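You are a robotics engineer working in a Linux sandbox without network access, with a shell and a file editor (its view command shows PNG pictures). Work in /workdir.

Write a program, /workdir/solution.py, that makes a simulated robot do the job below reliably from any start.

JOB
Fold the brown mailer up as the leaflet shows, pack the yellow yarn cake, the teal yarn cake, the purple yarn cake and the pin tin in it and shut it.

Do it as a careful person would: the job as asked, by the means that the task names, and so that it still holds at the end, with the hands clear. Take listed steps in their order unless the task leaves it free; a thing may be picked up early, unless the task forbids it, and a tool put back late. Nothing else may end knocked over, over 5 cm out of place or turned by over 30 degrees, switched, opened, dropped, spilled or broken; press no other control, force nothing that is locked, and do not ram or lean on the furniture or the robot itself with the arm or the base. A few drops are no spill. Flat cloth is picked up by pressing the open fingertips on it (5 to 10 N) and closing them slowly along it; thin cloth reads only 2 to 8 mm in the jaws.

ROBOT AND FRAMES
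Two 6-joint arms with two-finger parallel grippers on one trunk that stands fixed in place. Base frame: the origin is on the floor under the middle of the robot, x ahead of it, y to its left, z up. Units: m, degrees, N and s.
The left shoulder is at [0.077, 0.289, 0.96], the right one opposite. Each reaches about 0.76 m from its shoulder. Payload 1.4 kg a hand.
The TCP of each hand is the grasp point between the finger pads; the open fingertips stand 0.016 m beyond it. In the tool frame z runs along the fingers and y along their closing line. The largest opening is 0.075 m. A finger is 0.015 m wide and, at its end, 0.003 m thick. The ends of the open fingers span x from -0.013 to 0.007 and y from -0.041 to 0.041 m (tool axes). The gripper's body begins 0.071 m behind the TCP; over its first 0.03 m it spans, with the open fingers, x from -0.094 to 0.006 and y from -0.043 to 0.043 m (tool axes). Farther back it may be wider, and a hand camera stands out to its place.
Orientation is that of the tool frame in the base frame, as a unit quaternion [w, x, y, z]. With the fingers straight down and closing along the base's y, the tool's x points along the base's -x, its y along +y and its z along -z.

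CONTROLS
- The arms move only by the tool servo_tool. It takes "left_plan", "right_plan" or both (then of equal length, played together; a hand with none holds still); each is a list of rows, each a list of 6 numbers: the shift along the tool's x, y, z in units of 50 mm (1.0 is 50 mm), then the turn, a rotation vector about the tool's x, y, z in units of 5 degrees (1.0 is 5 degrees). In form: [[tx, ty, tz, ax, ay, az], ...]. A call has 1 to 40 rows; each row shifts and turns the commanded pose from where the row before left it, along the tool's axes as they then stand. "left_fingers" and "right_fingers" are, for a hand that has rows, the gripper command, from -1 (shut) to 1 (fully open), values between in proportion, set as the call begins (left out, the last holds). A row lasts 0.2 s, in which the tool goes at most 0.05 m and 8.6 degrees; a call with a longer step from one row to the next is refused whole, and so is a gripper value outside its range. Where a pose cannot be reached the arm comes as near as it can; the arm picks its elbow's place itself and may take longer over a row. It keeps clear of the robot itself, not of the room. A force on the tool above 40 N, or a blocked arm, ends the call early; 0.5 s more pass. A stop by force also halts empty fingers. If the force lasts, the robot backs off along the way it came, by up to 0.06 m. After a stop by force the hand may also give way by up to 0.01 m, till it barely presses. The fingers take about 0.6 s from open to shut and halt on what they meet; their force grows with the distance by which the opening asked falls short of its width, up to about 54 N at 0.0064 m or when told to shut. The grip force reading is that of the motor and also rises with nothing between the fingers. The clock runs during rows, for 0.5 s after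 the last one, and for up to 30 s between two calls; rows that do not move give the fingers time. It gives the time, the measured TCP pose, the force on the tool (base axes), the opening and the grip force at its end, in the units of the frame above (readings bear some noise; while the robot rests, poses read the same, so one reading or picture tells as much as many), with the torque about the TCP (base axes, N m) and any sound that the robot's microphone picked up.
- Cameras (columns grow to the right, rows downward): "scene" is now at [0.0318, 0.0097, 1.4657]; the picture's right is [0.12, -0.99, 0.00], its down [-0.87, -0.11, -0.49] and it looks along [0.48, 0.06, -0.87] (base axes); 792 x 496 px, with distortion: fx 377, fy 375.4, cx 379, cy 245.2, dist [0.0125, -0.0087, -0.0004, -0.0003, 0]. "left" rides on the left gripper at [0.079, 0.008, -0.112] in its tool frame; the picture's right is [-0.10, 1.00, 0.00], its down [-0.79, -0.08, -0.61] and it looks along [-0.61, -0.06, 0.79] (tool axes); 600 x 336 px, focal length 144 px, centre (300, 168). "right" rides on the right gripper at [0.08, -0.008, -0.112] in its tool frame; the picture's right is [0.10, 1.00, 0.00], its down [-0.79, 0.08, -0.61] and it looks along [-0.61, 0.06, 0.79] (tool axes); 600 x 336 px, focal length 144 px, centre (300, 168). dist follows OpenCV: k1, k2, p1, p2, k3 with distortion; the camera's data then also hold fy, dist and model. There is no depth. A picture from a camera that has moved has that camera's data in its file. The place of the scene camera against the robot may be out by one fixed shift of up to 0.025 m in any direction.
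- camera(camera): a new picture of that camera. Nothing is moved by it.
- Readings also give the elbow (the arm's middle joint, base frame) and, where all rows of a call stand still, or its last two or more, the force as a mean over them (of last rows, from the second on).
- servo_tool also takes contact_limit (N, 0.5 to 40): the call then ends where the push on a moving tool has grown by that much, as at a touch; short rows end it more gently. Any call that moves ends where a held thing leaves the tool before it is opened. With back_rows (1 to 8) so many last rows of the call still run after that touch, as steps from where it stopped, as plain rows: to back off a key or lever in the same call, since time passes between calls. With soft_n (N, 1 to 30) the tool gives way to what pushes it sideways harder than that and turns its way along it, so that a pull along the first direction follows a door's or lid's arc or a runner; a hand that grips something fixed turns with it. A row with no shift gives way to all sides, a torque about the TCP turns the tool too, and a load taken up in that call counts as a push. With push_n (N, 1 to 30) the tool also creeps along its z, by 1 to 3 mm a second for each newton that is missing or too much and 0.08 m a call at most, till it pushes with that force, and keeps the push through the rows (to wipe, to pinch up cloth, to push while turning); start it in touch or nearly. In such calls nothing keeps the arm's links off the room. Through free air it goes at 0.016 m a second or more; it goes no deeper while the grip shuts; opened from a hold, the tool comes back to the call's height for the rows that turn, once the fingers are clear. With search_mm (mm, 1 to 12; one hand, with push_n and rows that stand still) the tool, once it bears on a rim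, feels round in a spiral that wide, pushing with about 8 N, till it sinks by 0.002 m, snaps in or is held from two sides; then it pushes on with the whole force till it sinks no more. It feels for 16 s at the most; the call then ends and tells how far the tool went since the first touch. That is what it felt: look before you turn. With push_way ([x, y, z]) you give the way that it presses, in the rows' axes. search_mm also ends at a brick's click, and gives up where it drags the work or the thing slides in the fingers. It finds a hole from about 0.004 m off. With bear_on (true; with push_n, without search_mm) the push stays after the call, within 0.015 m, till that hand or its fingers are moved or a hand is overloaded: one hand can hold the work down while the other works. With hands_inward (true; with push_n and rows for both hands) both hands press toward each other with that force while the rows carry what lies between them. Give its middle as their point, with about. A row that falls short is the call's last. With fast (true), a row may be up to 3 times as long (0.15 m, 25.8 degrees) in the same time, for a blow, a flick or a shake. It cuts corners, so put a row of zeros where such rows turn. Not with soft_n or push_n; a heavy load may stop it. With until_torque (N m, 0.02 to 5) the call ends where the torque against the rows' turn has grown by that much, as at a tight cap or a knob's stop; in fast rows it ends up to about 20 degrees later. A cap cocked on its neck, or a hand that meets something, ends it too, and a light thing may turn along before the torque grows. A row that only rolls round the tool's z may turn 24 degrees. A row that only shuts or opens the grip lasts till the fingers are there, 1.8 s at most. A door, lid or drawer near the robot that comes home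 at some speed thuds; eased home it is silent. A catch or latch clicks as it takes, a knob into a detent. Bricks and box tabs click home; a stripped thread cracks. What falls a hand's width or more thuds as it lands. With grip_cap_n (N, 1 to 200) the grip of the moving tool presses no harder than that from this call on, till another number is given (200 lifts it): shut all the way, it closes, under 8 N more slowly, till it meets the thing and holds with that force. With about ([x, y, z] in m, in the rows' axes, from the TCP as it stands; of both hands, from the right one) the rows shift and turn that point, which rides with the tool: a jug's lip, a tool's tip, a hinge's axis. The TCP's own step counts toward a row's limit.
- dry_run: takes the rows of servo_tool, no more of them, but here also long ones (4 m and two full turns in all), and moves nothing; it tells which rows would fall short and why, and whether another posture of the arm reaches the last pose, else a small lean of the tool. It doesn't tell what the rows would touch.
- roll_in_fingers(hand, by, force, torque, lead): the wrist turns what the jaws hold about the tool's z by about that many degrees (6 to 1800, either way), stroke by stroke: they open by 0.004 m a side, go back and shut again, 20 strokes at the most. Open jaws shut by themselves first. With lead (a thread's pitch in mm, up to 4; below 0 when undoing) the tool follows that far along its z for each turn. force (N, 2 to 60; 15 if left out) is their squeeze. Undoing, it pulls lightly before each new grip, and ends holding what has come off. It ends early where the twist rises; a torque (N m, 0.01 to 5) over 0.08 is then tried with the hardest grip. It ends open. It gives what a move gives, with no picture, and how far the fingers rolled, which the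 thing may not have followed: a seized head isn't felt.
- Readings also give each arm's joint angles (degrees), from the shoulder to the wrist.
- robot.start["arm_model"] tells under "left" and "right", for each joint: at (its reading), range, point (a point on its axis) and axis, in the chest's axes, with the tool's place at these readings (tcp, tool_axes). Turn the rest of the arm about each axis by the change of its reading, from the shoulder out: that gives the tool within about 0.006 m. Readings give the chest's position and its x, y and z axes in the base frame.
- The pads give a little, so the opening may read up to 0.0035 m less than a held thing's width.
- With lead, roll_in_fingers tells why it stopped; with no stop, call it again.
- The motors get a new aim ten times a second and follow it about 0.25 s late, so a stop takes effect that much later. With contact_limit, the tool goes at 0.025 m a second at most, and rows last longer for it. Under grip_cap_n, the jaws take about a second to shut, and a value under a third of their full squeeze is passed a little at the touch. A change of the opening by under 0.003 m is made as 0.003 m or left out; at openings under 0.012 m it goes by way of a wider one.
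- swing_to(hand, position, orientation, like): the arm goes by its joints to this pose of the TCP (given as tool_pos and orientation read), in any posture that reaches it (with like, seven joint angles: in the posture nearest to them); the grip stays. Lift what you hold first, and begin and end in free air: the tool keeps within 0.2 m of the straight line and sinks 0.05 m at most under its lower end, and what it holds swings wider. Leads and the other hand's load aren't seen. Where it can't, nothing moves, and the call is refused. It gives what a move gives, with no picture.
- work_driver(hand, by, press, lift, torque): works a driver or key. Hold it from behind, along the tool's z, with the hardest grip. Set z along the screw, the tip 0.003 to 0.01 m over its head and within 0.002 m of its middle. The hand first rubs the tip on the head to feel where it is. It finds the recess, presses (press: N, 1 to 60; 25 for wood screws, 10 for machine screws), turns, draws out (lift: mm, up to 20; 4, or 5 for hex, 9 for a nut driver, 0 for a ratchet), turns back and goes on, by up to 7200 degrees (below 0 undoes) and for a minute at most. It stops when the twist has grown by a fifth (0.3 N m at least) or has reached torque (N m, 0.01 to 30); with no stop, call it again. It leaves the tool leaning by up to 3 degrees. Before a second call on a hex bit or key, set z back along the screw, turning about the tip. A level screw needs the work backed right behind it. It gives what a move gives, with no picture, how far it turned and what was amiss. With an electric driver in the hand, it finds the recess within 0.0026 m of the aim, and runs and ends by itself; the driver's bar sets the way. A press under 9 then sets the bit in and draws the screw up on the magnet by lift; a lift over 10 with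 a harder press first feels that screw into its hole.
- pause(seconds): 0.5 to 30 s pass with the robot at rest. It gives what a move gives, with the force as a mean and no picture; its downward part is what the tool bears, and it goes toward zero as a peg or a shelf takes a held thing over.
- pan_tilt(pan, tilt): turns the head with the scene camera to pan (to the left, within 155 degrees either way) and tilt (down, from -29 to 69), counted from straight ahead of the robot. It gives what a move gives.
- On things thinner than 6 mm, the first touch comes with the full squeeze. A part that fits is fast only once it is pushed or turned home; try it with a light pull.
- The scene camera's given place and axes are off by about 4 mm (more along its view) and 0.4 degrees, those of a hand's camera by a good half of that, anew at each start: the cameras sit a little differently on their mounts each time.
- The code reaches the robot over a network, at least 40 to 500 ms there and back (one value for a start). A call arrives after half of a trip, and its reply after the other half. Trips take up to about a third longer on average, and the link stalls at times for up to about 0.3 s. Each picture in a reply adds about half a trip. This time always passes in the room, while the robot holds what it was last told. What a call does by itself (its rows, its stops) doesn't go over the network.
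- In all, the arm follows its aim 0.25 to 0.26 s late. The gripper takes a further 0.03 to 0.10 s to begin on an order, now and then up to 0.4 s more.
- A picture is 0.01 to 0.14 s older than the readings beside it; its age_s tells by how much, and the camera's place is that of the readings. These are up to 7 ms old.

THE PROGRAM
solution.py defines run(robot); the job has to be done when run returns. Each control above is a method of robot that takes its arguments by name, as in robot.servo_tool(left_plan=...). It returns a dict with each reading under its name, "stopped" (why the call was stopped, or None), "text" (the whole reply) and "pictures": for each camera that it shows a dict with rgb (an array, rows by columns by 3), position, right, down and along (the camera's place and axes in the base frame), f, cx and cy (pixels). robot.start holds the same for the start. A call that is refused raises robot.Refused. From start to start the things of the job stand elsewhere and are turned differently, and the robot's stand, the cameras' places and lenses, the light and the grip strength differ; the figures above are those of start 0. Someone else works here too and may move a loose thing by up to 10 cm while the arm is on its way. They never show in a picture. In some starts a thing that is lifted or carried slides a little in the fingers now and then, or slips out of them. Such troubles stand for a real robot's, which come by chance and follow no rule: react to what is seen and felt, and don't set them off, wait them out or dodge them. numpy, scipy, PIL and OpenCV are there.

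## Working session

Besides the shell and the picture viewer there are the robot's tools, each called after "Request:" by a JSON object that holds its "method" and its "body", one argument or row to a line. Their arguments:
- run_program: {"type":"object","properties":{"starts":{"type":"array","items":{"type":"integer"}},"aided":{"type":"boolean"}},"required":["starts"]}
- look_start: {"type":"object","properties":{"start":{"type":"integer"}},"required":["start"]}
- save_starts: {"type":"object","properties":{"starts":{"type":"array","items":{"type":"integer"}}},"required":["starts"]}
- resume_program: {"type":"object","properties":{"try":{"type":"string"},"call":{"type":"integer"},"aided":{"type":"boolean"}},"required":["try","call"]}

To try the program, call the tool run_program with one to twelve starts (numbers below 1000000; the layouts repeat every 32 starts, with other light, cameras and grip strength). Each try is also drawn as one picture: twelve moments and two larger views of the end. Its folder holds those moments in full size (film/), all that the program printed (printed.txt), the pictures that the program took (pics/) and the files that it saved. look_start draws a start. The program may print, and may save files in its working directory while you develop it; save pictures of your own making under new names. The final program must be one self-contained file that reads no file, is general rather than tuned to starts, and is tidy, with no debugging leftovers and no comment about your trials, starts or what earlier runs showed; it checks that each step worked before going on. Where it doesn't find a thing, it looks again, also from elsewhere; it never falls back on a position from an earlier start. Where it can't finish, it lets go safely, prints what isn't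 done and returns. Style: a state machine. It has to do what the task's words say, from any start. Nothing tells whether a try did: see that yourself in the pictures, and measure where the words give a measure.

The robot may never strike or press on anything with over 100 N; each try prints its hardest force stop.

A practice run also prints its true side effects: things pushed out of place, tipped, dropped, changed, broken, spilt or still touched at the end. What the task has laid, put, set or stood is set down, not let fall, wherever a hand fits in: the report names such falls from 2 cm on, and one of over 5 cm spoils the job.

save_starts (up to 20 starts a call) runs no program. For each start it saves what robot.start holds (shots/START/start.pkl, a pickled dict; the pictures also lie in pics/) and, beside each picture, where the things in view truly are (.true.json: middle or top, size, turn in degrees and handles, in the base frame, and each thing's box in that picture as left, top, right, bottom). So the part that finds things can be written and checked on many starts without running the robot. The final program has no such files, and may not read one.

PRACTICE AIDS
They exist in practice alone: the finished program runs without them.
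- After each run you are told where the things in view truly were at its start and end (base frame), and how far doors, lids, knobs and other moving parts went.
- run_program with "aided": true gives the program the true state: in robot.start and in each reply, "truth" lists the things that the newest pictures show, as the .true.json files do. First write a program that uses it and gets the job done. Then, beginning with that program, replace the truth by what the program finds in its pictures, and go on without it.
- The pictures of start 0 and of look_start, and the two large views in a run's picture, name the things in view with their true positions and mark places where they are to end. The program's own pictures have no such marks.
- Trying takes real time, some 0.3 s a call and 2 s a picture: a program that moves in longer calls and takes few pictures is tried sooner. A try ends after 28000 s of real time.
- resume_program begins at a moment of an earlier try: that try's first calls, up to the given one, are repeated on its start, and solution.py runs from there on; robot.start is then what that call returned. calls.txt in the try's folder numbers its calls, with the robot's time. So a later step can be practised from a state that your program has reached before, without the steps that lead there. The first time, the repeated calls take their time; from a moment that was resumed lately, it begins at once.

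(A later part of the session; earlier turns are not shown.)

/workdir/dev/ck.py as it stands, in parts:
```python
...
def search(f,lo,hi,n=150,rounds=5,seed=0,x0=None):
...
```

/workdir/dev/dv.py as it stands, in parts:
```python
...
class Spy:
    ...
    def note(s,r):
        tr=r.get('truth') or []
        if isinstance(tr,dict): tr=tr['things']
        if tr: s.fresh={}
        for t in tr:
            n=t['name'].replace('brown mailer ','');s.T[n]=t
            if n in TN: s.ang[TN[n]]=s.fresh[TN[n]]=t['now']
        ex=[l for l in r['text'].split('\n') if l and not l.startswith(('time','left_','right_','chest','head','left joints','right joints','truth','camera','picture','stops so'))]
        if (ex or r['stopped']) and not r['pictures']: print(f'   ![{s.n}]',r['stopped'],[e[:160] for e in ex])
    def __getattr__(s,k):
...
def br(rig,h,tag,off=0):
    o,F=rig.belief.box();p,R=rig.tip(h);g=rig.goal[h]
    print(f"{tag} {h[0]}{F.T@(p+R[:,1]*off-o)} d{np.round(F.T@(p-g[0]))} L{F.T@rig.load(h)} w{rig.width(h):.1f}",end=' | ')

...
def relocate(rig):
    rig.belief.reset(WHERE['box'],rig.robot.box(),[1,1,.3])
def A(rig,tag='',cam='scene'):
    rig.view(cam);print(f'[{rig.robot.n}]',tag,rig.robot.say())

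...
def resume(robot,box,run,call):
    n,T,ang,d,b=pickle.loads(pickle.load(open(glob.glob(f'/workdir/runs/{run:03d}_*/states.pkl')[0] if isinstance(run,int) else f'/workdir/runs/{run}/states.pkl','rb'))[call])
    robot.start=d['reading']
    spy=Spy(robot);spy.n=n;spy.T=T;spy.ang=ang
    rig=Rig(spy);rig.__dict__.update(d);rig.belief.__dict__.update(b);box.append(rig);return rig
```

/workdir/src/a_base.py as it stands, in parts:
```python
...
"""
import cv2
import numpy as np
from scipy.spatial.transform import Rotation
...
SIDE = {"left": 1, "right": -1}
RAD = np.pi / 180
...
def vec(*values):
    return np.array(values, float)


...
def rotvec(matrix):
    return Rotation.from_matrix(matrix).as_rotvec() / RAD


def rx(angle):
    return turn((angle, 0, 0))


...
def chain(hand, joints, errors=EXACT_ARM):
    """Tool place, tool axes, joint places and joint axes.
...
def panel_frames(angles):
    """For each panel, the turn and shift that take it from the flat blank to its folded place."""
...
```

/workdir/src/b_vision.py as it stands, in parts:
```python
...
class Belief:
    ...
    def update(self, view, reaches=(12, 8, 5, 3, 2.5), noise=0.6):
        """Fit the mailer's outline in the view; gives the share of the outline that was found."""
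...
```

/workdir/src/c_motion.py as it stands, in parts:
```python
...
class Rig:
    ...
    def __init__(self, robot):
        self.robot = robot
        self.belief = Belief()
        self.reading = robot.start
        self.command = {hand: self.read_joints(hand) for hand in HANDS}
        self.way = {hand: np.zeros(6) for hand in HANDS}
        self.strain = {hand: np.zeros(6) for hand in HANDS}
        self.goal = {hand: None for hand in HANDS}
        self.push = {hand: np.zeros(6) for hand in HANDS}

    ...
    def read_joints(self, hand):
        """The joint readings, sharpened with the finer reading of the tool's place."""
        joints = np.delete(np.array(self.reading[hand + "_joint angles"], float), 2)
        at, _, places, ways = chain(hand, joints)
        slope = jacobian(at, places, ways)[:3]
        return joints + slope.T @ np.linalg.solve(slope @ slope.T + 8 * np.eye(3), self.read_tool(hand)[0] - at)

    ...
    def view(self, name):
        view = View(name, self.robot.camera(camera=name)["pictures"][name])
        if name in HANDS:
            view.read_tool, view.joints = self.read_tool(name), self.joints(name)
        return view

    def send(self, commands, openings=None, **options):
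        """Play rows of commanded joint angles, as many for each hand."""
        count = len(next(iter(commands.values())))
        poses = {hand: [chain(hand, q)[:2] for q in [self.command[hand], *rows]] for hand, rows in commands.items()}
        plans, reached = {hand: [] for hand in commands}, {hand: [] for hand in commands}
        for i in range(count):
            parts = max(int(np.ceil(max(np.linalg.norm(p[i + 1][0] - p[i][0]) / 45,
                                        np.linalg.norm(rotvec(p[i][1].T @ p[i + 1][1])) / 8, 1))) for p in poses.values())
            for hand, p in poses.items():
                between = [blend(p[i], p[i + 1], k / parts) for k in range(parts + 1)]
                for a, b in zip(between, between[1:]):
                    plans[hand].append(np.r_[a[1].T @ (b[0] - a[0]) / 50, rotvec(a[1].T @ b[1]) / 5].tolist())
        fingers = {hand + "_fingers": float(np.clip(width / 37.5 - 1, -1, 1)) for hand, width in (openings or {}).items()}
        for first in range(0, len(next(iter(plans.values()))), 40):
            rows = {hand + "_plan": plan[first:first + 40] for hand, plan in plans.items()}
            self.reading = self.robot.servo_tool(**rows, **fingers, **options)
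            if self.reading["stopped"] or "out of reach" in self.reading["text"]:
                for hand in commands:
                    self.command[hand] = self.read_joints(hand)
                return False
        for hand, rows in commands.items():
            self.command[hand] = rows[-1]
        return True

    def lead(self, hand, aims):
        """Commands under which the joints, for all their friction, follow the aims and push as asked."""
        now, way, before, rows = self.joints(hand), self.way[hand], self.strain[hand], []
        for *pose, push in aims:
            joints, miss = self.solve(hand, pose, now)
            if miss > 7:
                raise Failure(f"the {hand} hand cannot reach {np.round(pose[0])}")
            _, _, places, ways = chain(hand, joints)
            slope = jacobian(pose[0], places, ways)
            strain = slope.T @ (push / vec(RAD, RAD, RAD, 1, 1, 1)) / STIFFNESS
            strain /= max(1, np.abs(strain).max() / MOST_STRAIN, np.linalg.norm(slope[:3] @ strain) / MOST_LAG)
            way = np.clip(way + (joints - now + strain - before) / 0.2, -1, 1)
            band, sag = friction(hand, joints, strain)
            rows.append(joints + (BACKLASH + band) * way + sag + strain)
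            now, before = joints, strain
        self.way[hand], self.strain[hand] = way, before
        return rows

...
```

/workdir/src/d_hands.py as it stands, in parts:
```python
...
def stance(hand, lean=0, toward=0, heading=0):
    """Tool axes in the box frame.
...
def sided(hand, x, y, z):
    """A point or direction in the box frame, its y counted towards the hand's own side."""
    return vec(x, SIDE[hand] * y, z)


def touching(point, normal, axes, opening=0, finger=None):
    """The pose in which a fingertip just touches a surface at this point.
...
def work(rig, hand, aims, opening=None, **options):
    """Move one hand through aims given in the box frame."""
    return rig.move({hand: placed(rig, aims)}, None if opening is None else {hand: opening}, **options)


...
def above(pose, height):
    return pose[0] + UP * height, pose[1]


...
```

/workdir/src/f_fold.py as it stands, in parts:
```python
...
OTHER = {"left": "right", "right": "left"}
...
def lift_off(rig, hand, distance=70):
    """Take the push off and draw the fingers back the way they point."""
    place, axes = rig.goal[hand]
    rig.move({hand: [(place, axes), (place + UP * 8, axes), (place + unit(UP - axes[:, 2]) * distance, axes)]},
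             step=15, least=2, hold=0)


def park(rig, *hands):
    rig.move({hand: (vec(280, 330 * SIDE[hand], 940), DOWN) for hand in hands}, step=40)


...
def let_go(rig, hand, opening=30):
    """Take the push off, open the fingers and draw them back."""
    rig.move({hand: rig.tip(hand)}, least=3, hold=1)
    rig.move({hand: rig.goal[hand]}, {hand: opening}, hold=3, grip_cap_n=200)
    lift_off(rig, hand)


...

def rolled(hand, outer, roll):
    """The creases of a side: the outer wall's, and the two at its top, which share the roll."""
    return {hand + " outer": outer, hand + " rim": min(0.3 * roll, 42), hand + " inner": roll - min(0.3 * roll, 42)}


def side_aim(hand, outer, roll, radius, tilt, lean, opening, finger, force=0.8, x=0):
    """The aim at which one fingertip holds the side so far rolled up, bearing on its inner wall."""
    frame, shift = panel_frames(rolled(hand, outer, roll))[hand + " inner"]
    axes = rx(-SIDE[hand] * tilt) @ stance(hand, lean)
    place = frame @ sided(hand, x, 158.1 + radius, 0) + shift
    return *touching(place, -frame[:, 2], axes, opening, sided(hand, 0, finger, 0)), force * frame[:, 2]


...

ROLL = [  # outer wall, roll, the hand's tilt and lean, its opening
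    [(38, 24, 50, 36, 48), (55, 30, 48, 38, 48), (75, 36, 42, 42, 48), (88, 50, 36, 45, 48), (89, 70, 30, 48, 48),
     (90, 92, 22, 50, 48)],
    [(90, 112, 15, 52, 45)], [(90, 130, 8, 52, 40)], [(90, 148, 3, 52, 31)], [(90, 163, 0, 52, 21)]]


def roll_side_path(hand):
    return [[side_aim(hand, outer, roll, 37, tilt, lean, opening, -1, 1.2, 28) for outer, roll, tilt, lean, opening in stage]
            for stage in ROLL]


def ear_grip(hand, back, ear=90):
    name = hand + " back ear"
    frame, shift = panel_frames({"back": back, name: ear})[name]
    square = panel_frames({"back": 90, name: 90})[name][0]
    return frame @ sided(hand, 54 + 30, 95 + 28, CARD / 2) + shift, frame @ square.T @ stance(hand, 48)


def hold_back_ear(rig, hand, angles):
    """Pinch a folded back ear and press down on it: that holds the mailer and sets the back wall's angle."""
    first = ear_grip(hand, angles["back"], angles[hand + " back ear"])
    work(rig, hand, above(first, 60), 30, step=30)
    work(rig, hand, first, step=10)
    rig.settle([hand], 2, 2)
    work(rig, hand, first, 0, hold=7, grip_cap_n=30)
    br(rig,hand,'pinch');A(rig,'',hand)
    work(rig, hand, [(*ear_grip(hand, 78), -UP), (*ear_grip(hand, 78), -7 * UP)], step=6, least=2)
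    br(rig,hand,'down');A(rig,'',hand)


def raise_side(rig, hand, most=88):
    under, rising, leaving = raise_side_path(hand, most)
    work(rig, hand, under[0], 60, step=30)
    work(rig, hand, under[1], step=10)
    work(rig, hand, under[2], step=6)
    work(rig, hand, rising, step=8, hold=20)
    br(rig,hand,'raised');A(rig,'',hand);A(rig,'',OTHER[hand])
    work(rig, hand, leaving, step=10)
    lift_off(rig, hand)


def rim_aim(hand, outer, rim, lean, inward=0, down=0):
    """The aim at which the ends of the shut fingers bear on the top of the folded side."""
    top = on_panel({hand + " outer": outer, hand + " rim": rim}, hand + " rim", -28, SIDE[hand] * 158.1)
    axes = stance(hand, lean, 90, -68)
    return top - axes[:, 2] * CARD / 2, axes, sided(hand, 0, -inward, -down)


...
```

```bash
cd /workdir; cat > solution.py <<'EOF'
exec(open('/workdir/dev/dv.py').read())
def side_aim2(hand, outer, rim, inner, radius, tilt, lean, opening, force=1.2, x=0):
    frame, shift = panel_frames({hand+' outer':outer,hand+' rim':rim,hand+' inner':inner})[hand + " inner"]
    axes = rx(-SIDE[hand] * tilt) @ stance(hand, lean)
    place = frame @ sided(hand, x, 158.1 + radius, 0) + shift
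    return *touching(place, -frame[:, 2], axes, opening, sided(hand, 0, -1, 0)), force * frame[:, 2]
@dev
def run(robot,box):
    rig=resume(robot,box,69,411);relocate(rig)
    h='right';o=OTHER[h];s=SIDE[h]
    work(rig,h,rim_aim(h,90,90,0,2,27),hold=38);br(rig,h,'held');A(rig,'',o)
    work(rig,h,[rim_aim(h,90,70,0,1,5),rim_aim(h,88,55,10,0,0)],least=3)
    work(rig,h,above(rim_aim(h,88,55,20),50),step=15);A(rig,'free',o);A(rig,'',h)
    a=side_aim2(h,52,56,65,37,10,36,66,0)
    work(rig,h,above(a,30),66,step=25)
    for c in ((52,56,65,37,10,36,66,0),(70,56,68,37,8,36,66),(89,58,72,37,5,36,56),(90,62,90,37,3,36,36),(90,66,102,37,0,36,20)):
        work(rig,h,side_aim2(h,*c),c[6],step=8,hold=3);br(rig,h,c);A(rig,'',o)
    g=sided(h,0,94.8,20),stance(h,36)
    work(rig,h,(*g,-2*UP),13,hold=4);br(rig,h,'13');A(rig,'',o)
    work(rig,h,(*g,-3*UP),0,hold=8,grip_cap_n=8);br(rig,h,'crimp8');A(rig,'',o)
    work(rig,h,(*above(g,-3),-13*UP),least=4,hold=4);br(rig,h,'down');A(rig,'',o)
    work(rig,h,(*above(g,-3),-13*UP),0,hold=8,grip_cap_n=200);br(rig,h,'crimp');A(rig,'',o)
    rig.view('scene')
EOF
```

```text
(no output)
```

Request:
{"method": "resume_program", "body": {
  "try": "069_start12",
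  "call": 411,
  "aided": true
}}

```text
start 12: the program ran to its end; ended at 909 s after 26 calls; force stops 0; side effects: yarn box left back ear is still touched; yarn box right side is still touched; yarn box right roll is still touched; yarn box right inner is still touched; picture: runs/071_start12/film.png
truly, at the start (base frame, m): brown mailer middle [0.384, -0.015, 0.721], turned -78.0 degrees; yellow yarn cake middle [0.503, -0.303, 0.734], turned 29.0 degrees; brown mailer inside top [0.388, -0.015, 0.723], turned -78.0 degrees; teal yarn cake middle [0.309, -0.266, 0.734], turned -35.0 degrees; purple yarn cake middle [0.41, 0.251, 0.734], turned -152.0 degrees; pin tin middle [0.492, 0.182, 0.73], turned 15.0 degrees; brown mailer right front ear middle [0.33, -0.147, 0.721], turned to -0.0 degrees (shut 90.0, open 0.0); brown mailer right wall top middle [0.415, -0.167, 0.721], turned to 0.0 degrees (shut 90.0, open 0.0); brown mailer right inner wall middle [0.421, -0.196, 0.721], turned to 0.0 degrees (shut 90.0, open 0.0); brown mailer right outer wall middle [0.409, -0.138, 0.721], turned to -0.0 degrees (shut 90.0, open 0.0); brown mailer right back ear middle [0.485, -0.116, 0.721], turned to 0.0 degrees (shut 90.0, open 0.0); brown mailer front wall middle [0.305, -0.031, 0.721], turned to 0.0 degrees (shut 90.0, open 0.0); brown mailer back wall middle [0.463, 0.001, 0.721], turned to -0.0 degrees (shut 90.0, open 0.0); brown mailer right lid wing middle [0.562, -0.087, 0.721], turned to 0.0 degrees (shut 90.0, open 0.0); brown mailer lid middle [0.54, 0.016, 0.721], turned to -0.0 degrees (shut 90.0, open 0.0); brown mailer left front ear middle [0.283, 0.085, 0.721], turned to -0.0 degrees (shut 90.0, open 0.0)
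truly, at the end (base frame, m): brown mailer middle [0.411, -0.004, 0.721], turned -84.0 degrees; yellow yarn cake middle [0.486, -0.268, 0.734], turned 27.0 degrees; brown mailer inside top [0.415, -0.003, 0.723], turned -84.0 degrees; teal yarn cake middle [0.284, -0.328, 0.734], turned -35.0 degrees; purple yarn cake middle [0.301, 0.33, 0.734], turned -152.0 degrees; pin tin middle [0.401, 0.39, 0.73], turned 14.0 degrees; brown mailer right wall top middle [0.422, -0.107, 0.778], turned to 0.8 degrees (shut 90.0, open 0.0); brown mailer right inner wall middle [0.419, -0.083, 0.77], turned to 119.5 degrees (shut 90.0, open 0.0); brown mailer left back ear middle [0.43, 0.093, 0.746], turned to 92.3 degrees (shut 90.0, open 0.0); brown mailer left outer wall middle [0.398, 0.113, 0.74], turned to 45.1 degrees (shut 90.0, open 0.0); brown mailer right outer wall middle [0.421, -0.104, 0.748], turned to 84.8 degrees (shut 90.0, open 0.0); brown mailer left front ear middle [0.371, 0.087, 0.746], turned to 90.5 degrees (shut 90.0, open 0.0); brown mailer left wall top middle [0.396, 0.133, 0.762], turned to 1.4 degrees (shut 90.0, open 0.0); brown mailer right back ear middle [0.45, -0.095, 0.746], turned to 89.3 degrees (shut 90.0, open 0.0); brown mailer right front ear middle [0.388, -0.091, 0.746], turned to 116.2 degrees (shut 90.0, open 0.0); brown mailer left inner wall middle [0.395, 0.144, 0.789], turned to 25.1 degrees (shut 90.0, open 0.0)
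truly, parts that move: brown mailer right front ear turns from 90 (shut) to 0 (open) degrees: -0 at the start, -0 to 128 on the way, 116.2 at the end; brown mailer right wall top turns from 90 (shut) to 0 (open) degrees: 0 at the start, 0 to 94.9 on the way, 0.8 at the end; brown mailer right inner wall turns from 90 (shut) to 0 (open) degrees: 0 at the start, 0 to 119.5 on the way, 119.5 at the end; brown mailer right outer wall turns from 90 (shut) to 0 (open) degrees: -0 at the start, -0 to 88.9 on the way, 84.8 at the end; brown mailer right back ear turns from 90 (shut) to 0 (open) degrees: 0 at the start, 0 to 89.4 on the way, 89.3 at the end; brown mailer front wall turns from 90 (shut) to 0 (open) degrees: 0 at the start, 0 to 0 on the way, 0 at the end; brown mailer back wall turns from 90 (shut) to 0 (open) degrees: -0 at the start, -0 to 92.4 on the way, 92.4 at the end; brown mailer right lid wing turns from 90 (shut) to 0 (open) degrees: 0 at the start, 0 to 10.1 on the way, 10.1 at the end
held r[-30.8 -92.9  49.8] d[-3. -1. -6.] L[ -0.5   1.1 -23.7] w0.0 | [413]  box[400. -17.   4.] z1 t0 Lo:45 Lr:1 Li:25 Lfe:90 Ro:89 Rr:95 Ri:65 Rfe:89 Rw:10
[416] free box[400. -17.   4.] z1 t0 back:91 Lo:45 Lr:1 Li:25 Lfe:90 Rr:53 Ri:65 Rfe:87 Rw:10
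[417]  box[400. -17.   3.] z1 t0 Lo:45 Lr:1 Li:25 Lfe:90 Lbe:92 Rr:53 Ri:65 Rfe:87 Rw:10
(52, 56, 65, 37, 10, 36, 66, 0) r[   0.5 -127.5   53.7] d[ 0. -1. -0.] L[ 1.   0.6 -1.6] w66.1 | [420]  box[400. -17.   3.] z1 t0 Lo:45 Lr:1 Li:25 Lfe:90 Lbe:92 Ro:52 Rr:54 Ri:66 Rfe:87 Rbe:88
(70, 56, 68, 37, 8, 36, 66) r[   1.9 -112.4   51.6] d[ 2. -3.  3.] L[ 2.1  0.9 -5. ] w66.1 | [422]  box[400. -17.   3.] z1 t0 Lo:45 Lr:1 Li:25 Lfe:90 Lbe:92 Ro:65 Ri:67 Rfe:114 Rbe:88 Rw:10
(89, 58, 72, 37, 5, 36, 56) r[  9.5 -91.1  48.2] d[ 9. -0. 12.] L[ 2.7  0.8 -7. ] w56.0 | [424]  box[400. -17.   4.] z1 t0 Lo:45 Lr:1 Li:25 Lfe:90 Lbe:92 Ro:72 Ri:70 Rfe:128 Rbe:89 Rw:10
(90, 62, 90, 37, 3, 36, 36) r[ 18.6 -84.   48.4] d[19.  6. 22.] L[ 4.2  0.4 -8.8] w38.8 | [426]  box[406. -10.   5.] z1 t0 Lo:45 Lr:1 Li:25 Lfe:90 Lbe:92 Ro:79 Ri:111 Rfe:127 Rbe:89 Rw:10
(90, 66, 102, 37, 0, 36, 20) r[ 24.5 -78.6  48.8] d[25. 13. 27.] L[-1.1 -2.6 -1.3] w33.3 | [428]  box[410.  -4.   6.] z1 t0 Lo:45 Lr:1 Li:25 Lfe:90 Lbe:92 Ro:81 Ri:116 Rfe:127 Rbe:89 Rw:10
13 r[ 24.8 -78.8  48.6] d[25. 16. 29.] L[-0.1 -1.4 -4.8] w30.1 | [430]  box[410.  -4.   6.] z1 t0 Lo:45 Lr:1 Li:25 Lfe:90 Lbe:92 Ro:82 Ri:116 Rfe:125 Rbe:89 Rw:10
crimp8 r[ 25.  -79.1  49.6] d[25. 16. 30.] L[  3.7   0.3 -12.2] w30.4 | [432]  box[411.  -4.   6.] z1 t0 Lo:45 Lr:1 Li:25 Lfe:90 Lbe:92 Ro:82 Ri:110 Rfe:123 Rbe:89 Rw:10
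down r[ 20.7 -80.6  42.7] d[21. 14. 26.] L[  5.7   1.3 -24.1] w30.1 | [434]  box[411.  -4.   6.] z1 t0 Lo:45 Lr:1 Li:25 Lfe:90 Lbe:92 Ro:82 Ri:110 Rfe:120 Rbe:89 Rw:10
crimp r[ 20.3 -80.8  42.6] d[20. 14. 26.] L[  5.3   1.  -23.3] w23.8 | [436]  box[411.  -4.   6.] z1 t0 Lo:45 Lr:1 Li:25 Lfe:90 Lbe:92 Ro:84 Ri:119 Rfe:117 Rw:10
END call 437
```

```bash
cd /workdir; cat > solution.py <<'EOF'
exec(open('/workdir/dev/dv.py').read())
@dev
def run(robot,box):
    rig=resume(robot,box,67,377);relocate(rig)
    h='right';o=OTHER[h];s=SIDE[h]
    def aim(al,d0,down=0,torque=0,w=9.8,lean=38):
        R=rx(s*al)@stance(h,lean);c=R[:,1]*np.sign(R[1,1]*s)
        d=(d0+w*np.sin(al*RAD))/np.cos(al*RAD);g=w*np.cos(al*RAD)+d*np.sin(al*RAD)
        return sided(h,0,99.7-w,54.6-d+3)+c*g/2,R,np.r_[0,0,-down,s*torque,0,0]
    work(rig,h,aim(5,22,2),20,least=4,hold=3);br(rig,h,'pre');A(rig,'',o)
    work(rig,h,aim(5,22,6,400),0,hold=8,grip_cap_n=200);br(rig,h,'crimp');print(np.round(rotvec(rig.tip(h)[1]@rig.goal[h][1].T)),end='');A(rig,'',o)
    let_go(rig,o);park(rig,o)
    for al,tq in ((8,900),(12,1300),(16,1600),(20,1800),(25,2000),(30,2000)):
        work(rig,h,aim(al,22,13,tq),least=3);br(rig,h,al);print(np.round(rotvec(rig.tip(h)[1]@rig.goal[h][1].T)),end='');A(rig,'',h)
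    rig.view('scene')
EOF
```

```text
(no output)
```

Request:
{"method": "resume_program", "body": {
  "try": "067_start12",
  "call": 377,
  "aided": true
}}

```text
start 12: the program ran to its end; ended at 853 s after 21 calls; force stops 0; side effects: yarn box right side is still touched; yarn box right inner is still touched; picture: runs/072_start12/film.png
truly, at the start (base frame, m): brown mailer middle [0.384, -0.015, 0.721], turned -78.0 degrees; yellow yarn cake middle [0.503, -0.303, 0.734], turned 29.0 degrees; brown mailer inside top [0.388, -0.015, 0.723], turned -78.0 degrees; teal yarn cake middle [0.309, -0.266, 0.734], turned -35.0 degrees; purple yarn cake middle [0.41, 0.251, 0.734], turned -152.0 degrees; pin tin middle [0.492, 0.182, 0.73], turned 15.0 degrees; brown mailer right front ear middle [0.33, -0.147, 0.721], turned to -0.0 degrees (shut 90.0, open 0.0); brown mailer right wall top middle [0.415, -0.167, 0.721], turned to 0.0 degrees (shut 90.0, open 0.0); brown mailer right inner wall middle [0.421, -0.196, 0.721], turned to 0.0 degrees (shut 90.0, open 0.0); brown mailer right outer wall middle [0.409, -0.138, 0.721], turned to -0.0 degrees (shut 90.0, open 0.0); brown mailer right back ear middle [0.485, -0.116, 0.721], turned to 0.0 degrees (shut 90.0, open 0.0); brown mailer front wall middle [0.305, -0.031, 0.721], turned to 0.0 degrees (shut 90.0, open 0.0); brown mailer back wall middle [0.463, 0.001, 0.721], turned to -0.0 degrees (shut 90.0, open 0.0); brown mailer right lid wing middle [0.562, -0.087, 0.721], turned to 0.0 degrees (shut 90.0, open 0.0); brown mailer lid middle [0.54, 0.016, 0.721], turned to -0.0 degrees (shut 90.0, open 0.0); brown mailer left front ear middle [0.283, 0.085, 0.721], turned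 to -0.0 degrees (shut 90.0, open 0.0)
truly, at the end (base frame, m): brown mailer middle [0.399, -0.015, 0.723], turned -87.0 degrees; yellow yarn cake middle [0.486, -0.268, 0.734], turned 27.0 degrees; teal yarn cake middle [0.284, -0.328, 0.734], turned -35.0 degrees; purple yarn cake middle [0.301, 0.33, 0.734], turned -152.0 degrees; pin tin middle [0.401, 0.39, 0.73], turned 14.0 degrees; brown mailer right inner wall middle [0.404, -0.106, 0.752], turned to 93.3 degrees (shut 90.0, open 0.0); brown mailer right outer wall middle [0.404, -0.112, 0.752], turned to 90.5 degrees (shut 90.0, open 0.0); brown mailer right wall top middle [0.404, -0.108, 0.778], turned to 87.3 degrees (shut 90.0, open 0.0); brown mailer right front ear middle [0.372, -0.111, 0.752], turned to 90.0 degrees (shut 90.0, open 0.0); brown mailer right lid wing middle [0.454, -0.116, 0.832], turned to 9.7 degrees (shut 90.0, open 0.0); brown mailer front wall middle [0.343, -0.018, 0.749], turned to 85.9 degrees (shut 90.0, open 0.0); brown mailer back wall middle [0.452, -0.011, 0.75], turned to 90.6 degrees (shut 90.0, open 0.0); brown mailer lid middle [0.452, -0.01, 0.829], turned to -0.2 degrees (shut 90.0, open 0.0); brown mailer tuck flap middle [0.451, -0.009, 0.904], turned to 0.0 degrees (shut 90.0, open 0.0); brown mailer left front ear middle [0.361, 0.078, 0.748], turned to 90.5 degrees (shut 90.0, open 0.0); brown mailer left back ear middle [0.423, 0.083, 0.746], turned to 86.4 degrees (shut 90.0, open 0.0)
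truly, parts that move: brown mailer right front ear turns from 90 (shut) to 0 (open) degrees: -0 at the start, -0 to 94.3 on the way, 90 at the end; brown mailer right wall top turns from 90 (shut) to 0 (open) degrees: 0 at the start, 0 to 87.3 on the way, 87.3 at the end; brown mailer right inner wall turns from 90 (shut) to 0 (open) degrees: 0 at the start, 0 to 127 on the way, 93.3 at the end; brown mailer right outer wall turns from 90 (shut) to 0 (open) degrees: -0 at the start, -0 to 90.6 on the way, 90.5 at the end; brown mailer right back ear turns from 90 (shut) to 0 (open) degrees: 0 at the start, 0 to 90 on the way, 89.6 at the end; brown mailer front wall turns from 90 (shut) to 0 (open) degrees: 0 at the start, 0 to 85.9 on the way, 85.9 at the end; brown mailer back wall turns from 90 (shut) to 0 (open) degrees: -0 at the start, -0 to 90.6 on the way, 90.6 at the end; brown mailer right lid wing turns from 90 (shut) to 0 (open) degrees: 0 at the start, 0 to 9.7 on the way, 9.7 at the end
pre r[ -2.5 -90.   31.1] d[-2.  6. -4.] L[-1.7 -1.3  2. ] w19.6 | [379]  box[396. -15.   2.] z2 t0 Lo:45 Lr:1 Li:25 Lfe:91 Lbe:94 Ro:90 Rr:35 Ri:127 Rfe:90
crimp r[ -2.8 -94.   32.2] d[-3.  2. -3.] L[-2.2 -2.4 -1.2] w8.4 | [ 1.  1. -1.][381]  box[397. -15.   2.] z4 t1 Lo:45 Lr:1 Li:25 Lfe:91 Lbe:94 Ro:91 Rr:56 Ri:123 Rfe:90
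8 r[ -4.8 -95.   27.6] d[-5.  1. -7.] L[-6.  -4.6 -1.7] w9.5 | [ 2.  2. -1.][387]  box[397. -16.   2.] z2 t0 front:85 back:90 Lfe:91 Ro:90 Rr:60 Ri:119 Rfe:90 Rw:9
12 r[ -4.2 -96.1  27.9] d[-4.  1. -7.] L[-6.9 -5.2 -0.8] w11.2 | [ 2.  2. -2.][389]  box[398. -16.   2.] z3 t1 front:85 back:90 Lfe:91 Ro:90 Rr:66 Ri:113 Rfe:90 Rw:10
16 r[ -4.3 -96.4  28.4] d[-4.  1. -6.] L[-7.3 -5.7 -0.4] w12.9 | [ 2.  2. -2.][391]  box[398. -16.   2.] z3 t1 front:86 back:90 Lfe:90 Ro:90 Rr:74 Ri:106 Rfe:90 Rw:10
   ![392] None ['heard: click, click']
20 r[ -3.4 -96.9  28.3] d[-3.  2. -5.] L[-8.2 -5.8  0.6] w15.0 | [ 2.  2. -1.][393]  box[398. -16.   3.] z3 t1 front:86 back:90 Lfe:90 Ro:90 Rr:83 Ri:98 Rfe:90 Rw:10
25 r[ -2.4 -97.8  27.8] d[-2.  2. -5.] L[-8.9 -5.5  2.2] w17.5 | [ 3.  2. -1.][395]  box[398. -15.   3.] z3 t1 front:86 back:91 Lfe:90 Ro:90 Rr:85 Ri:95 Rfe:90 Rw:10
30 r[ -1.2 -97.7  28.2] d[-1.  3. -4.] L[-8.8 -5.4  1.2] w20.3 | [ 2.  1. -1.][397]  box[399. -15.   3.] z3 t1 front:86 back:91 Lfe:90 Ro:90 Rr:87 Ri:94 Rfe:90 Rw:10
END call 398
```

```bash
cd /workdir; python3 - <<'EOF'
import re
p='src/c_motion.py';s=open(p).read()
a=s.index('    def send(self');b=s.index('    def lead(self')
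s=s[:a]+'''    def fill(self, commands):
        """The commands with further rows put in wherever a step would be too long."""
        rows = {hand: [self.command[hand]] for hand in commands}
        for targets in zip(*commands.values()):
            steps = [(chain(hand, rows[hand][-1]), chain(hand, target)) for hand, target in zip(commands, targets)]
            parts = int(np.ceil(max(max(np.linalg.norm(b[0] - a[0]) / 42, np.linalg.norm(rotvec(a[1].T @ b[1])) / 7.6, 1)
                                    for a, b in steps)))
            for hand, target in zip(commands, targets):
                rows[hand] += list(np.linspace(rows[hand][-1], target, parts + 1)[1:])
        return rows

    def send(self, commands, openings=None, carrying=False, **options):
        """Play rows of commanded joint angles, as many for each hand; tells whether all of them were played."""
        options.update({hand + "_fingers": float(np.clip(width / 37.5 - 1, -1, 1)) for hand, width in (openings or {}).items()})
        for _ in range(12):
            rows = self.fill(commands)
            for hand in rows:
                poses = [chain(hand, joints)[:2] for joints in rows[hand][:41]]
                options[hand + "_plan"] = [np.r_[a[1].T @ (b[0] - a[0]) / 50, rotvec(a[1].T @ b[1]) / 5].tolist()
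                                           for a, b in zip(poses, poses[1:])]
            self.reading = self.robot.servo_tool(**options)
            self.clicks += self.reading["text"].count("click")
            stop, played = self.reading["stopped"] or "", len(poses) - 1
            if stop or "out of reach" in self.reading["text"]:
                self.command.update({hand: self.read_joints(hand) for hand in rows})
                if carrying or "left the tool" not in stop:
                    return False
                played = int(re.search(r"row (\\d+)|$", stop)[1] or played) - 1
            else:
                self.command.update({hand: rows[hand][played] for hand in rows})
            commands = {hand: rows[hand][played + 1:] for hand in rows}
            if not any(commands.values()):
                return True
        return False

'''+s[b:]
s=s.replace("        self.reading = robot.start\n","        self.reading = robot.start\n        self.clicks = 0\n")
open(p,'w').write(s)
p='src/a_base.py';s=open(p).read()
s=s.replace('import cv2\n','import re\n\nimport cv2\n',1);open(p,'w').write(s)
p='src/f_fold.py';s=open(p).read()
a=s.index('def rolled(');b=s.index('def side_aim(')
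s=s[:a]+'''def rolled(hand, outer, roll):
    """The creases of a side: the outer wall's, and the two at its top, which share the roll."""
    rim = np.interp(roll, (25, 90), (0, 35))
    return {hand + " outer": outer, hand + " rim": rim, hand + " inner": roll - rim}


'''+s[b:]
a=s.index('ROLL = [');b=s.index('def ear_grip(')
s=s[:a]+'''ROLL = [  # outer wall, roll, the hand's tilt and lean, its opening
    [(40, 24, 50, 36, 48), (57, 24, 48, 38, 48), (75, 28, 42, 40, 48), (88, 45, 36, 42, 48), (89, 70, 30, 42, 48),
     (90, 92, 22, 42, 48), (90, 108, 15, 42, 48)],
    [(90, 130, 8, 42, 40)], [(90, 148, 3, 42, 31)], [(90, 163, 0, 42, 22)]]


def roll_stage(rig, hand, stage):
    aims = [side_aim(hand, outer, roll, 37, tilt, lean, opening, -1, 2 if 40 < roll < 120 else 1)
            for outer, roll, tilt, lean, opening in stage]
    if len(aims) > 1:
        work(rig, hand, above(aims[0], 50)[0:2], stage[0][4], step=30)
        work(rig, hand, side_aim(hand, 25, 24, 37, 50, 36, 48, -1)[:2], step=15)
    work(rig, hand, aims, stage[-1][4], step=8, hold=3)
    br(rig,hand,stage[-1]);A(rig,'',OTHER[hand])


def twist_aim(hand, twist, down, torque):
    """The aim of a pinch on the doubled side wall that is turned inwards by this angle.

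    The outer pad bears on the wall's top while the inner fingertip drags the inner wall down.
    """
    sine, cosine, thick = np.sin(twist * RAD), np.cos(twist * RAD), 9.8
    axes = rx(SIDE[hand] * twist) @ stance(hand, 38)
    depth = (22 + thick * sine) / cosine
    opening = thick * cosine + depth * sine
    place = sided(hand, 0, 99.7 - thick, 57.6 - depth) + sided(hand, 0, cosine, sine) * opening / 2
    return place, axes, vec(0, 0, -down, SIDE[hand] * torque, 0, 0)


def latch_side(rig, hand):
    """Twist the pinch until both tabs have clicked into the floor."""
    clicks = rig.clicks
    for twist, torque in ((10, 1000), (17, 1500), (22, 1700), (27, 1900), (32, 2000)):
        work(rig, hand, twist_aim(hand, twist, 12, torque), least=3)
        br(rig,hand,twist);A(rig,'',hand)
        if rig.clicks >= clicks + 2:
            break
    work(rig, hand, twist_aim(hand, twist, 3, 0), 0, least=3, hold=0)
    work(rig, hand, twist_aim(hand, twist, 0, 0), 34, hold=3)
    work(rig, hand, twist_aim(hand, 0, 0, 0), hold=0)
    return rig.clicks >= clicks + 2


'''+s[b:]
s=s[:s.index('def rim_aim(')].rstrip()+'\n'
open(p,'w').write(s)
EOF
cat > solution.py <<'EOF'
exec(open('/workdir/dev/dv.py').read())
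@dev
def run(robot,box):
    rig=resume(robot,box,72,393);relocate(rig)
    h='right';o=OTHER[h]
    work(rig, h, twist_aim(h, 20, 3, 0), 0, least=3, hold=0)
    work(rig, h, twist_aim(h, 20, 0, 0), 34, hold=3)
    work(rig, h, twist_aim(h, 0, 0, 0), hold=0);A(rig,'open',h);rig.view('scene');relocate(rig)
    g=sided(h,0,94.8,34),stance(h,38)
    work(rig,h,g,hold=1);work(rig,h,g,0,hold=6,grip_cap_n=20);work(rig,h,(*g,-8*UP),least=3);br(rig,h,'hold');A(rig,'',h)
    h,o=o,h
    for st in ROLL: roll_stage(rig,h,st)
    work(rig,h,twist_aim(h,5,2,0),20,least=4,hold=3)
    work(rig,h,twist_aim(h,5,6,400),0,hold=8,grip_cap_n=200);br(rig,h,'crimp');A(rig,'',o)
    let_go(rig,o);park(rig,o)
    print(latch_side(rig,h))
    lift_off(rig,h);A(rig,'',h);park(rig,h);A(rig)
EOF
```

```text
(no output)
```

Request:
{"method": "resume_program", "body": {
  "try": "072_start12",
  "call": 393,
  "aided": true
}}

```text
start 12: the program crashed; ended at 848 s after 0 calls; force stops 0; side effects: yarn box right side is still touched; yarn box right inner is still touched; picture: runs/073_start12/film.png
truly, at the start (base frame, m): brown mailer middle [0.384, -0.015, 0.721], turned -78.0 degrees; yellow yarn cake middle [0.503, -0.303, 0.734], turned 29.0 degrees; brown mailer inside top [0.388, -0.015, 0.723], turned -78.0 degrees; teal yarn cake middle [0.309, -0.266, 0.734], turned -35.0 degrees; purple yarn cake middle [0.41, 0.251, 0.734], turned -152.0 degrees; pin tin middle [0.492, 0.182, 0.73], turned 15.0 degrees; brown mailer right front ear middle [0.33, -0.147, 0.721], turned to -0.0 degrees (shut 90.0, open 0.0); brown mailer right wall top middle [0.415, -0.167, 0.721], turned to 0.0 degrees (shut 90.0, open 0.0); brown mailer right inner wall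 middle [0.421, -0.196, 0.721], turned to 0.0 degrees (shut 90.0, open 0.0); brown mailer right outer wall middle [0.409, -0.138, 0.721], turned to -0.0 degrees (shut 90.0, open 0.0); brown mailer right back ear middle [0.485, -0.116, 0.721], turned to 0.0 degrees (shut 90.0, open 0.0); brown mailer front wall middle [0.305, -0.031, 0.721], turned to 0.0 degrees (shut 90.0, open 0.0); brown mailer back wall middle [0.463, 0.001, 0.721], turned to -0.0 degrees (shut 90.0, open 0.0); brown mailer right lid wing middle [0.562, -0.087, 0.721], turned to 0.0 degrees (shut 90.0, open 0.0); brown mailer lid middle [0.54, 0.016, 0.721], turned to -0.0 degrees (shut 90.0, open 0.0); brown mailer left front ear middle [0.283, 0.085, 0.721], turned to -0.0 degrees (shut 90.0, open 0.0)
truly, at the end (base frame, m): brown mailer middle [0.398, -0.016, 0.723], turned -87.0 degrees; yellow yarn cake middle [0.486, -0.268, 0.734], turned 27.0 degrees; brown mailer inside top [0.402, -0.015, 0.724], turned -87.0 degrees; teal yarn cake middle [0.284, -0.328, 0.734], turned -35.0 degrees; purple yarn cake middle [0.301, 0.33, 0.734], turned -152.0 degrees; pin tin middle [0.401, 0.39, 0.73], turned 14.0 degrees; brown mailer right wall top middle [0.402, -0.109, 0.778], turned to 83.2 degrees (shut 90.0, open 0.0); brown mailer right inner wall middle [0.402, -0.107, 0.752], turned to 97.4 degrees (shut 90.0, open 0.0); brown mailer right outer wall middle [0.402, -0.113, 0.751], turned to 90.5 degrees (shut 90.0, open 0.0); brown mailer right front ear middle [0.37, -0.112, 0.751], turned to 90.0 degrees (shut 90.0, open 0.0); brown mailer right lid wing middle [0.453, -0.118, 0.831], turned to 9.7 degrees (shut 90.0, open 0.0); brown mailer front wall middle [0.342, -0.018, 0.749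], turned to 85.6 degrees (shut 90.0, open 0.0); brown mailer back wall middle [0.452, -0.013, 0.75], turned to 90.5 degrees (shut 90.0, open 0.0); brown mailer lid middle [0.451, -0.012, 0.828], turned to -0.2 degrees (shut 90.0, open 0.0); brown mailer tuck flap middle [0.45, -0.01, 0.904], turned to 0.0 degrees (shut 90.0, open 0.0); brown mailer left front ear middle [0.361, 0.078, 0.748], turned to 90.5 degrees (shut 90.0, open 0.0)
truly, parts that move: brown mailer right front ear turns from 90 (shut) to 0 (open) degrees: -0 at the start, -0 to 90 on the way, 90 at the end; brown mailer right wall top turns from 90 (shut) to 0 (open) degrees: 0 at the start, 0 to 83.2 on the way, 83.2 at the end; brown mailer right inner wall turns from 90 (shut) to 0 (open) degrees: 0 at the start, 0 to 127 on the way, 97.4 at the end; brown mailer right outer wall turns from 90 (shut) to 0 (open) degrees: -0 at the start, -0 to 90.6 on the way, 90.5 at the end; brown mailer right back ear turns from 90 (shut) to 0 (open) degrees: 0 at the start, 0 to 0 on the way, 0 at the end; brown mailer front wall turns from 90 (shut) to 0 (open) degrees: 0 at the start, 0 to 85.6 on the way, 85.6 at the end; brown mailer back wall turns from 90 (shut) to 0 (open) degrees: -0 at the start, -0 to 90.5 on the way, 90.5 at the end; brown mailer right lid wing turns from 90 (shut) to 0 (open) degrees: 0 at the start, 0 to 9.7 on the way, 9.7 at the end
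Traceback (most recent call last):
  File "<string>", line 98, in run
  File "solution.py", line 4, in run
    rig=resume(robot,box,72,393);relocate(rig)
  File "<string>", line 107, in resume
  File "<string>", line 10, in __init__
  File "<string>", line 19, in note
KeyError: 'pictures'
```

```bash
cd /workdir; sed -i "s/and not r\['pictures'\]/and not r.get('pictures')/" dev/dv.py
```

```text
(no output)
```

Request:
{"method": "resume_program", "body": {
  "try": "072_start12",
  "call": 393,
  "aided": true
}}

```text
start 12: the program ran to its end; ended at 914 s after 40 calls; force stops 0; side effects: none; picture: runs/074_start12/film.png
truly, at the start (base frame, m): brown mailer middle [0.384, -0.015, 0.721], turned -78.0 degrees; yellow yarn cake middle [0.503, -0.303, 0.734], turned 29.0 degrees; brown mailer inside top [0.388, -0.015, 0.723], turned -78.0 degrees; teal yarn cake middle [0.309, -0.266, 0.734], turned -35.0 degrees; purple yarn cake middle [0.41, 0.251, 0.734], turned -152.0 degrees; pin tin middle [0.492, 0.182, 0.73], turned 15.0 degrees; brown mailer right front ear middle [0.33, -0.147, 0.721], turned to -0.0 degrees (shut 90.0, open 0.0); brown mailer right wall top middle [0.415, -0.167, 0.721], turned to 0.0 degrees (shut 90.0, open 0.0); brown mailer right inner wall middle [0.421, -0.196, 0.721], turned to 0.0 degrees (shut 90.0, open 0.0); brown mailer right outer wall middle [0.409, -0.138, 0.721], turned to -0.0 degrees (shut 90.0, open 0.0); brown mailer right back ear middle [0.485, -0.116, 0.721], turned to 0.0 degrees (shut 90.0, open 0.0); brown mailer front wall middle [0.305, -0.031, 0.721], turned to 0.0 degrees (shut 90.0, open 0.0); brown mailer back wall middle [0.463, 0.001, 0.721], turned to -0.0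 degrees (shut 90.0, open 0.0); brown mailer right lid wing middle [0.562, -0.087, 0.721], turned to 0.0 degrees (shut 90.0, open 0.0); brown mailer lid middle [0.54, 0.016, 0.721], turned to -0.0 degrees (shut 90.0, open 0.0); brown mailer left front ear middle [0.283, 0.085, 0.721], turned to -0.0 degrees (shut 90.0, open 0.0)
truly, at the end (base frame, m): brown mailer middle [0.402, -0.022, 0.721], turned -86.0 degrees; yellow yarn cake middle [0.486, -0.268, 0.734], turned 27.0 degrees; brown mailer inside top [0.406, -0.022, 0.723], turned -86.0 degrees; teal yarn cake middle [0.284, -0.328, 0.734], turned -35.0 degrees; purple yarn cake middle [0.301, 0.33, 0.734], turned -152.0 degrees; pin tin middle [0.401, 0.39, 0.73], turned 14.0 degrees; brown mailer right wall top middle [0.411, -0.154, 0.766], turned to 44.4 degrees (shut 90.0, open 0.0); brown mailer right inner wall middle [0.409, -0.128, 0.775], turned to 73.0 degrees (shut 90.0, open 0.0); brown mailer right lid wing middle [0.464, -0.124, 0.828], turned to 9.9 degrees (shut 90.0, open 0.0); brown mailer right front ear middle [0.377, -0.119, 0.748], turned to 89.4 degrees (shut 90.0, open 0.0); brown mailer right outer wall middle [0.41, -0.137, 0.742], turned to 50.4 degrees (shut 90.0, open 0.0); brown mailer left lid wing middle [0.454, 0.087, 0.828], turned to 0.0 degrees (shut 90.0, open 0.0); brown mailer right back ear middle [0.44, -0.117, 0.748], turned to 84.4 degrees (shut 90.0, open 0.0); brown mailer left wall top middle [0.396, 0.073, 0.776], turned to 72.0 degrees (shut 90.0, open 0.0); brown mailer left front ear middle [0.365, 0.071, 0.748], turned to 89.5 degrees (shut 90.0, open 0.0); brown mailer left outer wall middle [0.396, 0.076, 0.748], turned to 89.8 degrees (shut 90.0, open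 0.0)
truly, parts that move: brown mailer right front ear turns from 90 (shut) to 0 (open) degrees: -0 at the start, -0 to 90 on the way, 89.4 at the end; brown mailer right wall top turns from 90 (shut) to 0 (open) degrees: 0 at the start, 0 to 83 on the way, 44.4 at the end; brown mailer right inner wall turns from 90 (shut) to 0 (open) degrees: 0 at the start, 0 to 115.1 on the way, 73 at the end; brown mailer right outer wall turns from 90 (shut) to 0 (open) degrees: -0 at the start, -0 to 90.5 on the way, 50.4 at the end; brown mailer right back ear turns from 90 (shut) to 0 (open) degrees: 0 at the start, 0 to 84.4 on the way, 84.4 at the end; brown mailer front wall turns from 90 (shut) to 0 (open) degrees: 0 at the start, 0 to 87.8 on the way, 87.8 at the end; brown mailer back wall turns from 90 (shut) to 0 (open) degrees: -0 at the start, -0 to 90.5 on the way, 87.5 at the end; brown mailer right lid wing turns from 90 (shut) to 0 (open) degrees: 0 at the start, 0 to 9.9 on the way, 9.9 at the end
   ![0] None ['heard: click, click']
[397] open box[399. -23.   4.] z1 t0 front:86 back:85 Lfe:90 Ro:85 Rr:54 Ri:87 Rfe:89 Rw:10
hold r[ -1.2 -94.3  32.1] d[-1.  1. -2.] L[-0.5 -0.3 -7.4] w8.4 | [402]  box[400. -22.   4.] z2 t0 front:85 back:84 Lfe:90 Ro:90 Rr:66 Ri:114 Rfe:90 Rw:10
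(90, 108, 15, 42, 48) l[ 1.5 80.8 45.7] d[ 2. -1. -2.] L[-1.3  1.3 -0.6] w48.3 | [406]  box[400. -22.   4.] z1 t0 Lo:89 Lr:14 Li:94 Lfe:90 Lbe:89 Ro:90 Rr:66 Ri:114 Rfe:90
(90, 130, 8, 42, 40) l[ 2.7 81.6 37.7] d[ 3. -2.  0.] L[-0.8  1.  -0.5] w39.5 | [408]  box[400. -22.   4.] z1 t0 Lo:90 Lr:12 Li:112 Lfe:90 Lbe:90 Ro:90 Rr:66 Ri:114 Rfe:90 Rw:10
(90, 148, 3, 42, 31) l[ 4.  86.5 30.9] d[ 4. -1.  0.] L[-0.6  0.7 -0.7] w30.4 | [410]  box[400. -22.   4.] z1 t0 Lo:88 Lr:11 Li:130 Lfe:90 Lbe:89 Ro:90 Rr:66 Ri:114 Rfe:90 Rw:10
(90, 163, 0, 42, 22) l[ 4.2 90.3 29.9] d[ 4. -2.  4.] L[ 1.3  0.4 -3.8] w21.3 | [412]  box[400. -22.   4.] z1 t0 Lo:90 Lr:18 Li:135 Lfe:90 Lbe:90 Ro:90 Rr:66 Ri:114 Rfe:90 Rw:10
   ![413] stopped in row 3 (left hand): the held thing left the tool; the commanded pose is now the measured one ['stopped in row 3 (left hand): the held thing left the tool; the commanded pose is now the measured one']
crimp l[-0.4 95.4 29.9] d[-0. -0. -5.] L[-3.9  2.5  0.8] w8.8 | [416]  box[400. -23.   4.] z2 t0 Lo:91 Lr:57 Li:123 Lfe:90 Lbe:90 Ro:90 Rr:65 Ri:114 Rfe:90 Rw:10
10 l[ 0.7 95.5 28.2] d[ 1. -1. -7.] L[-6.4  4.4 -1.1] w10.9 | [422]  box[404. -24.   5.] z2 t0 front:86 back:84 Lo:90 Lr:65 Li:115 Lfe:90 Lbe:90
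17 l[ 1.3 95.9 29.9] d[ 1. -2. -4.] L[-6.6  5.6 -0.6] w13.6 | [424]  box[404. -24.   5.] z3 t1 front:86 back:84 Lo:90 Lr:78 Li:102 Lfe:90 Lbe:90
   ![425] None ['heard: click, click']
22 l[ 1.5 96.9 28.7] d[ 1. -2. -5.] L[-7.1  5.6  0.8] w15.7 | [426]  box[404. -24.   5.] z3 t1 front:86 back:84 Lo:90 Lr:85 Li:96 Lfe:90 Lbe:90
True
[431]  box[402. -22.   4.] z1 t0 front:88 back:88 Lo:90 Lr:72 Li:107 Lfe:90 Lbe:90
[433]  box[402. -22.   4.] z1 t0 Lo:90 Lr:72 Lfe:90 Ro:50 Rr:44 Ri:73 Rfe:89 Rbe:84 Rw:10
END call 433
```

```bash
cd /workdir; python3 - <<'EOF'
p='src/f_fold.py';s=open(p).read()
a=s.index('def latch_side(')
s=s[:a]+'''def latch_side(rig, hand):
    """Twist the pinch until the tabs click into the floor, and let the creases set there."""
    clicks = rig.clicks
    work(rig, hand, [twist_aim(hand, twist, 12, torque) for twist, torque in ((10, 1000), (17, 1500), (24, 1800), (32, 2000))],
         least=3, hold=30)
    br(rig,hand,'twisted');A(rig,'',hand)
    work(rig, hand, twist_aim(hand, 32, 3, 2000), least=3, hold=0)
    br(rig,hand,'eased');A(rig,'',hand)
    work(rig, hand, [twist_aim(hand, 32, 3, 2000), twist_aim(hand, 28, 0, 0), twist_aim(hand, 5, 0, 0)], 38, least=2, hold=0)
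    return rig.clicks > clicks
'''
open(p,'w').write(s)
EOF
cat > solution.py <<'EOF'
exec(open('/workdir/dev/dv.py').read())
@dev
def run(robot,box):
    rig=resume(robot,box,72,387)
    h='right';o=OTHER[h]
    print(latch_side(rig,h));A(rig,'open',h);rig.view('scene');relocate(rig)
    g=sided(h,0,94.8,30),stance(h,38)
    work(rig,h,g,hold=1);work(rig,h,g,0,hold=6,grip_cap_n=12);work(rig,h,(*g,-8*UP),least=3);br(rig,h,'hold');A(rig,'',h)
    h,o=o,h
    for st in ROLL[:-1]: roll_stage(rig,h,st)
    work(rig,h,twist_aim(h,5,2,0),24,least=4,hold=3);A(rig,'',o)
    work(rig,h,twist_aim(h,5,6,400),0,hold=8,grip_cap_n=200);br(rig,h,'crimp');A(rig,'',o)
    let_go(rig,o);park(rig,o)
    print(latch_side(rig,h))
    lift_off(rig,h);A(rig,'',h);park(rig,h);A(rig)
EOF
```

```text
(no output)
```

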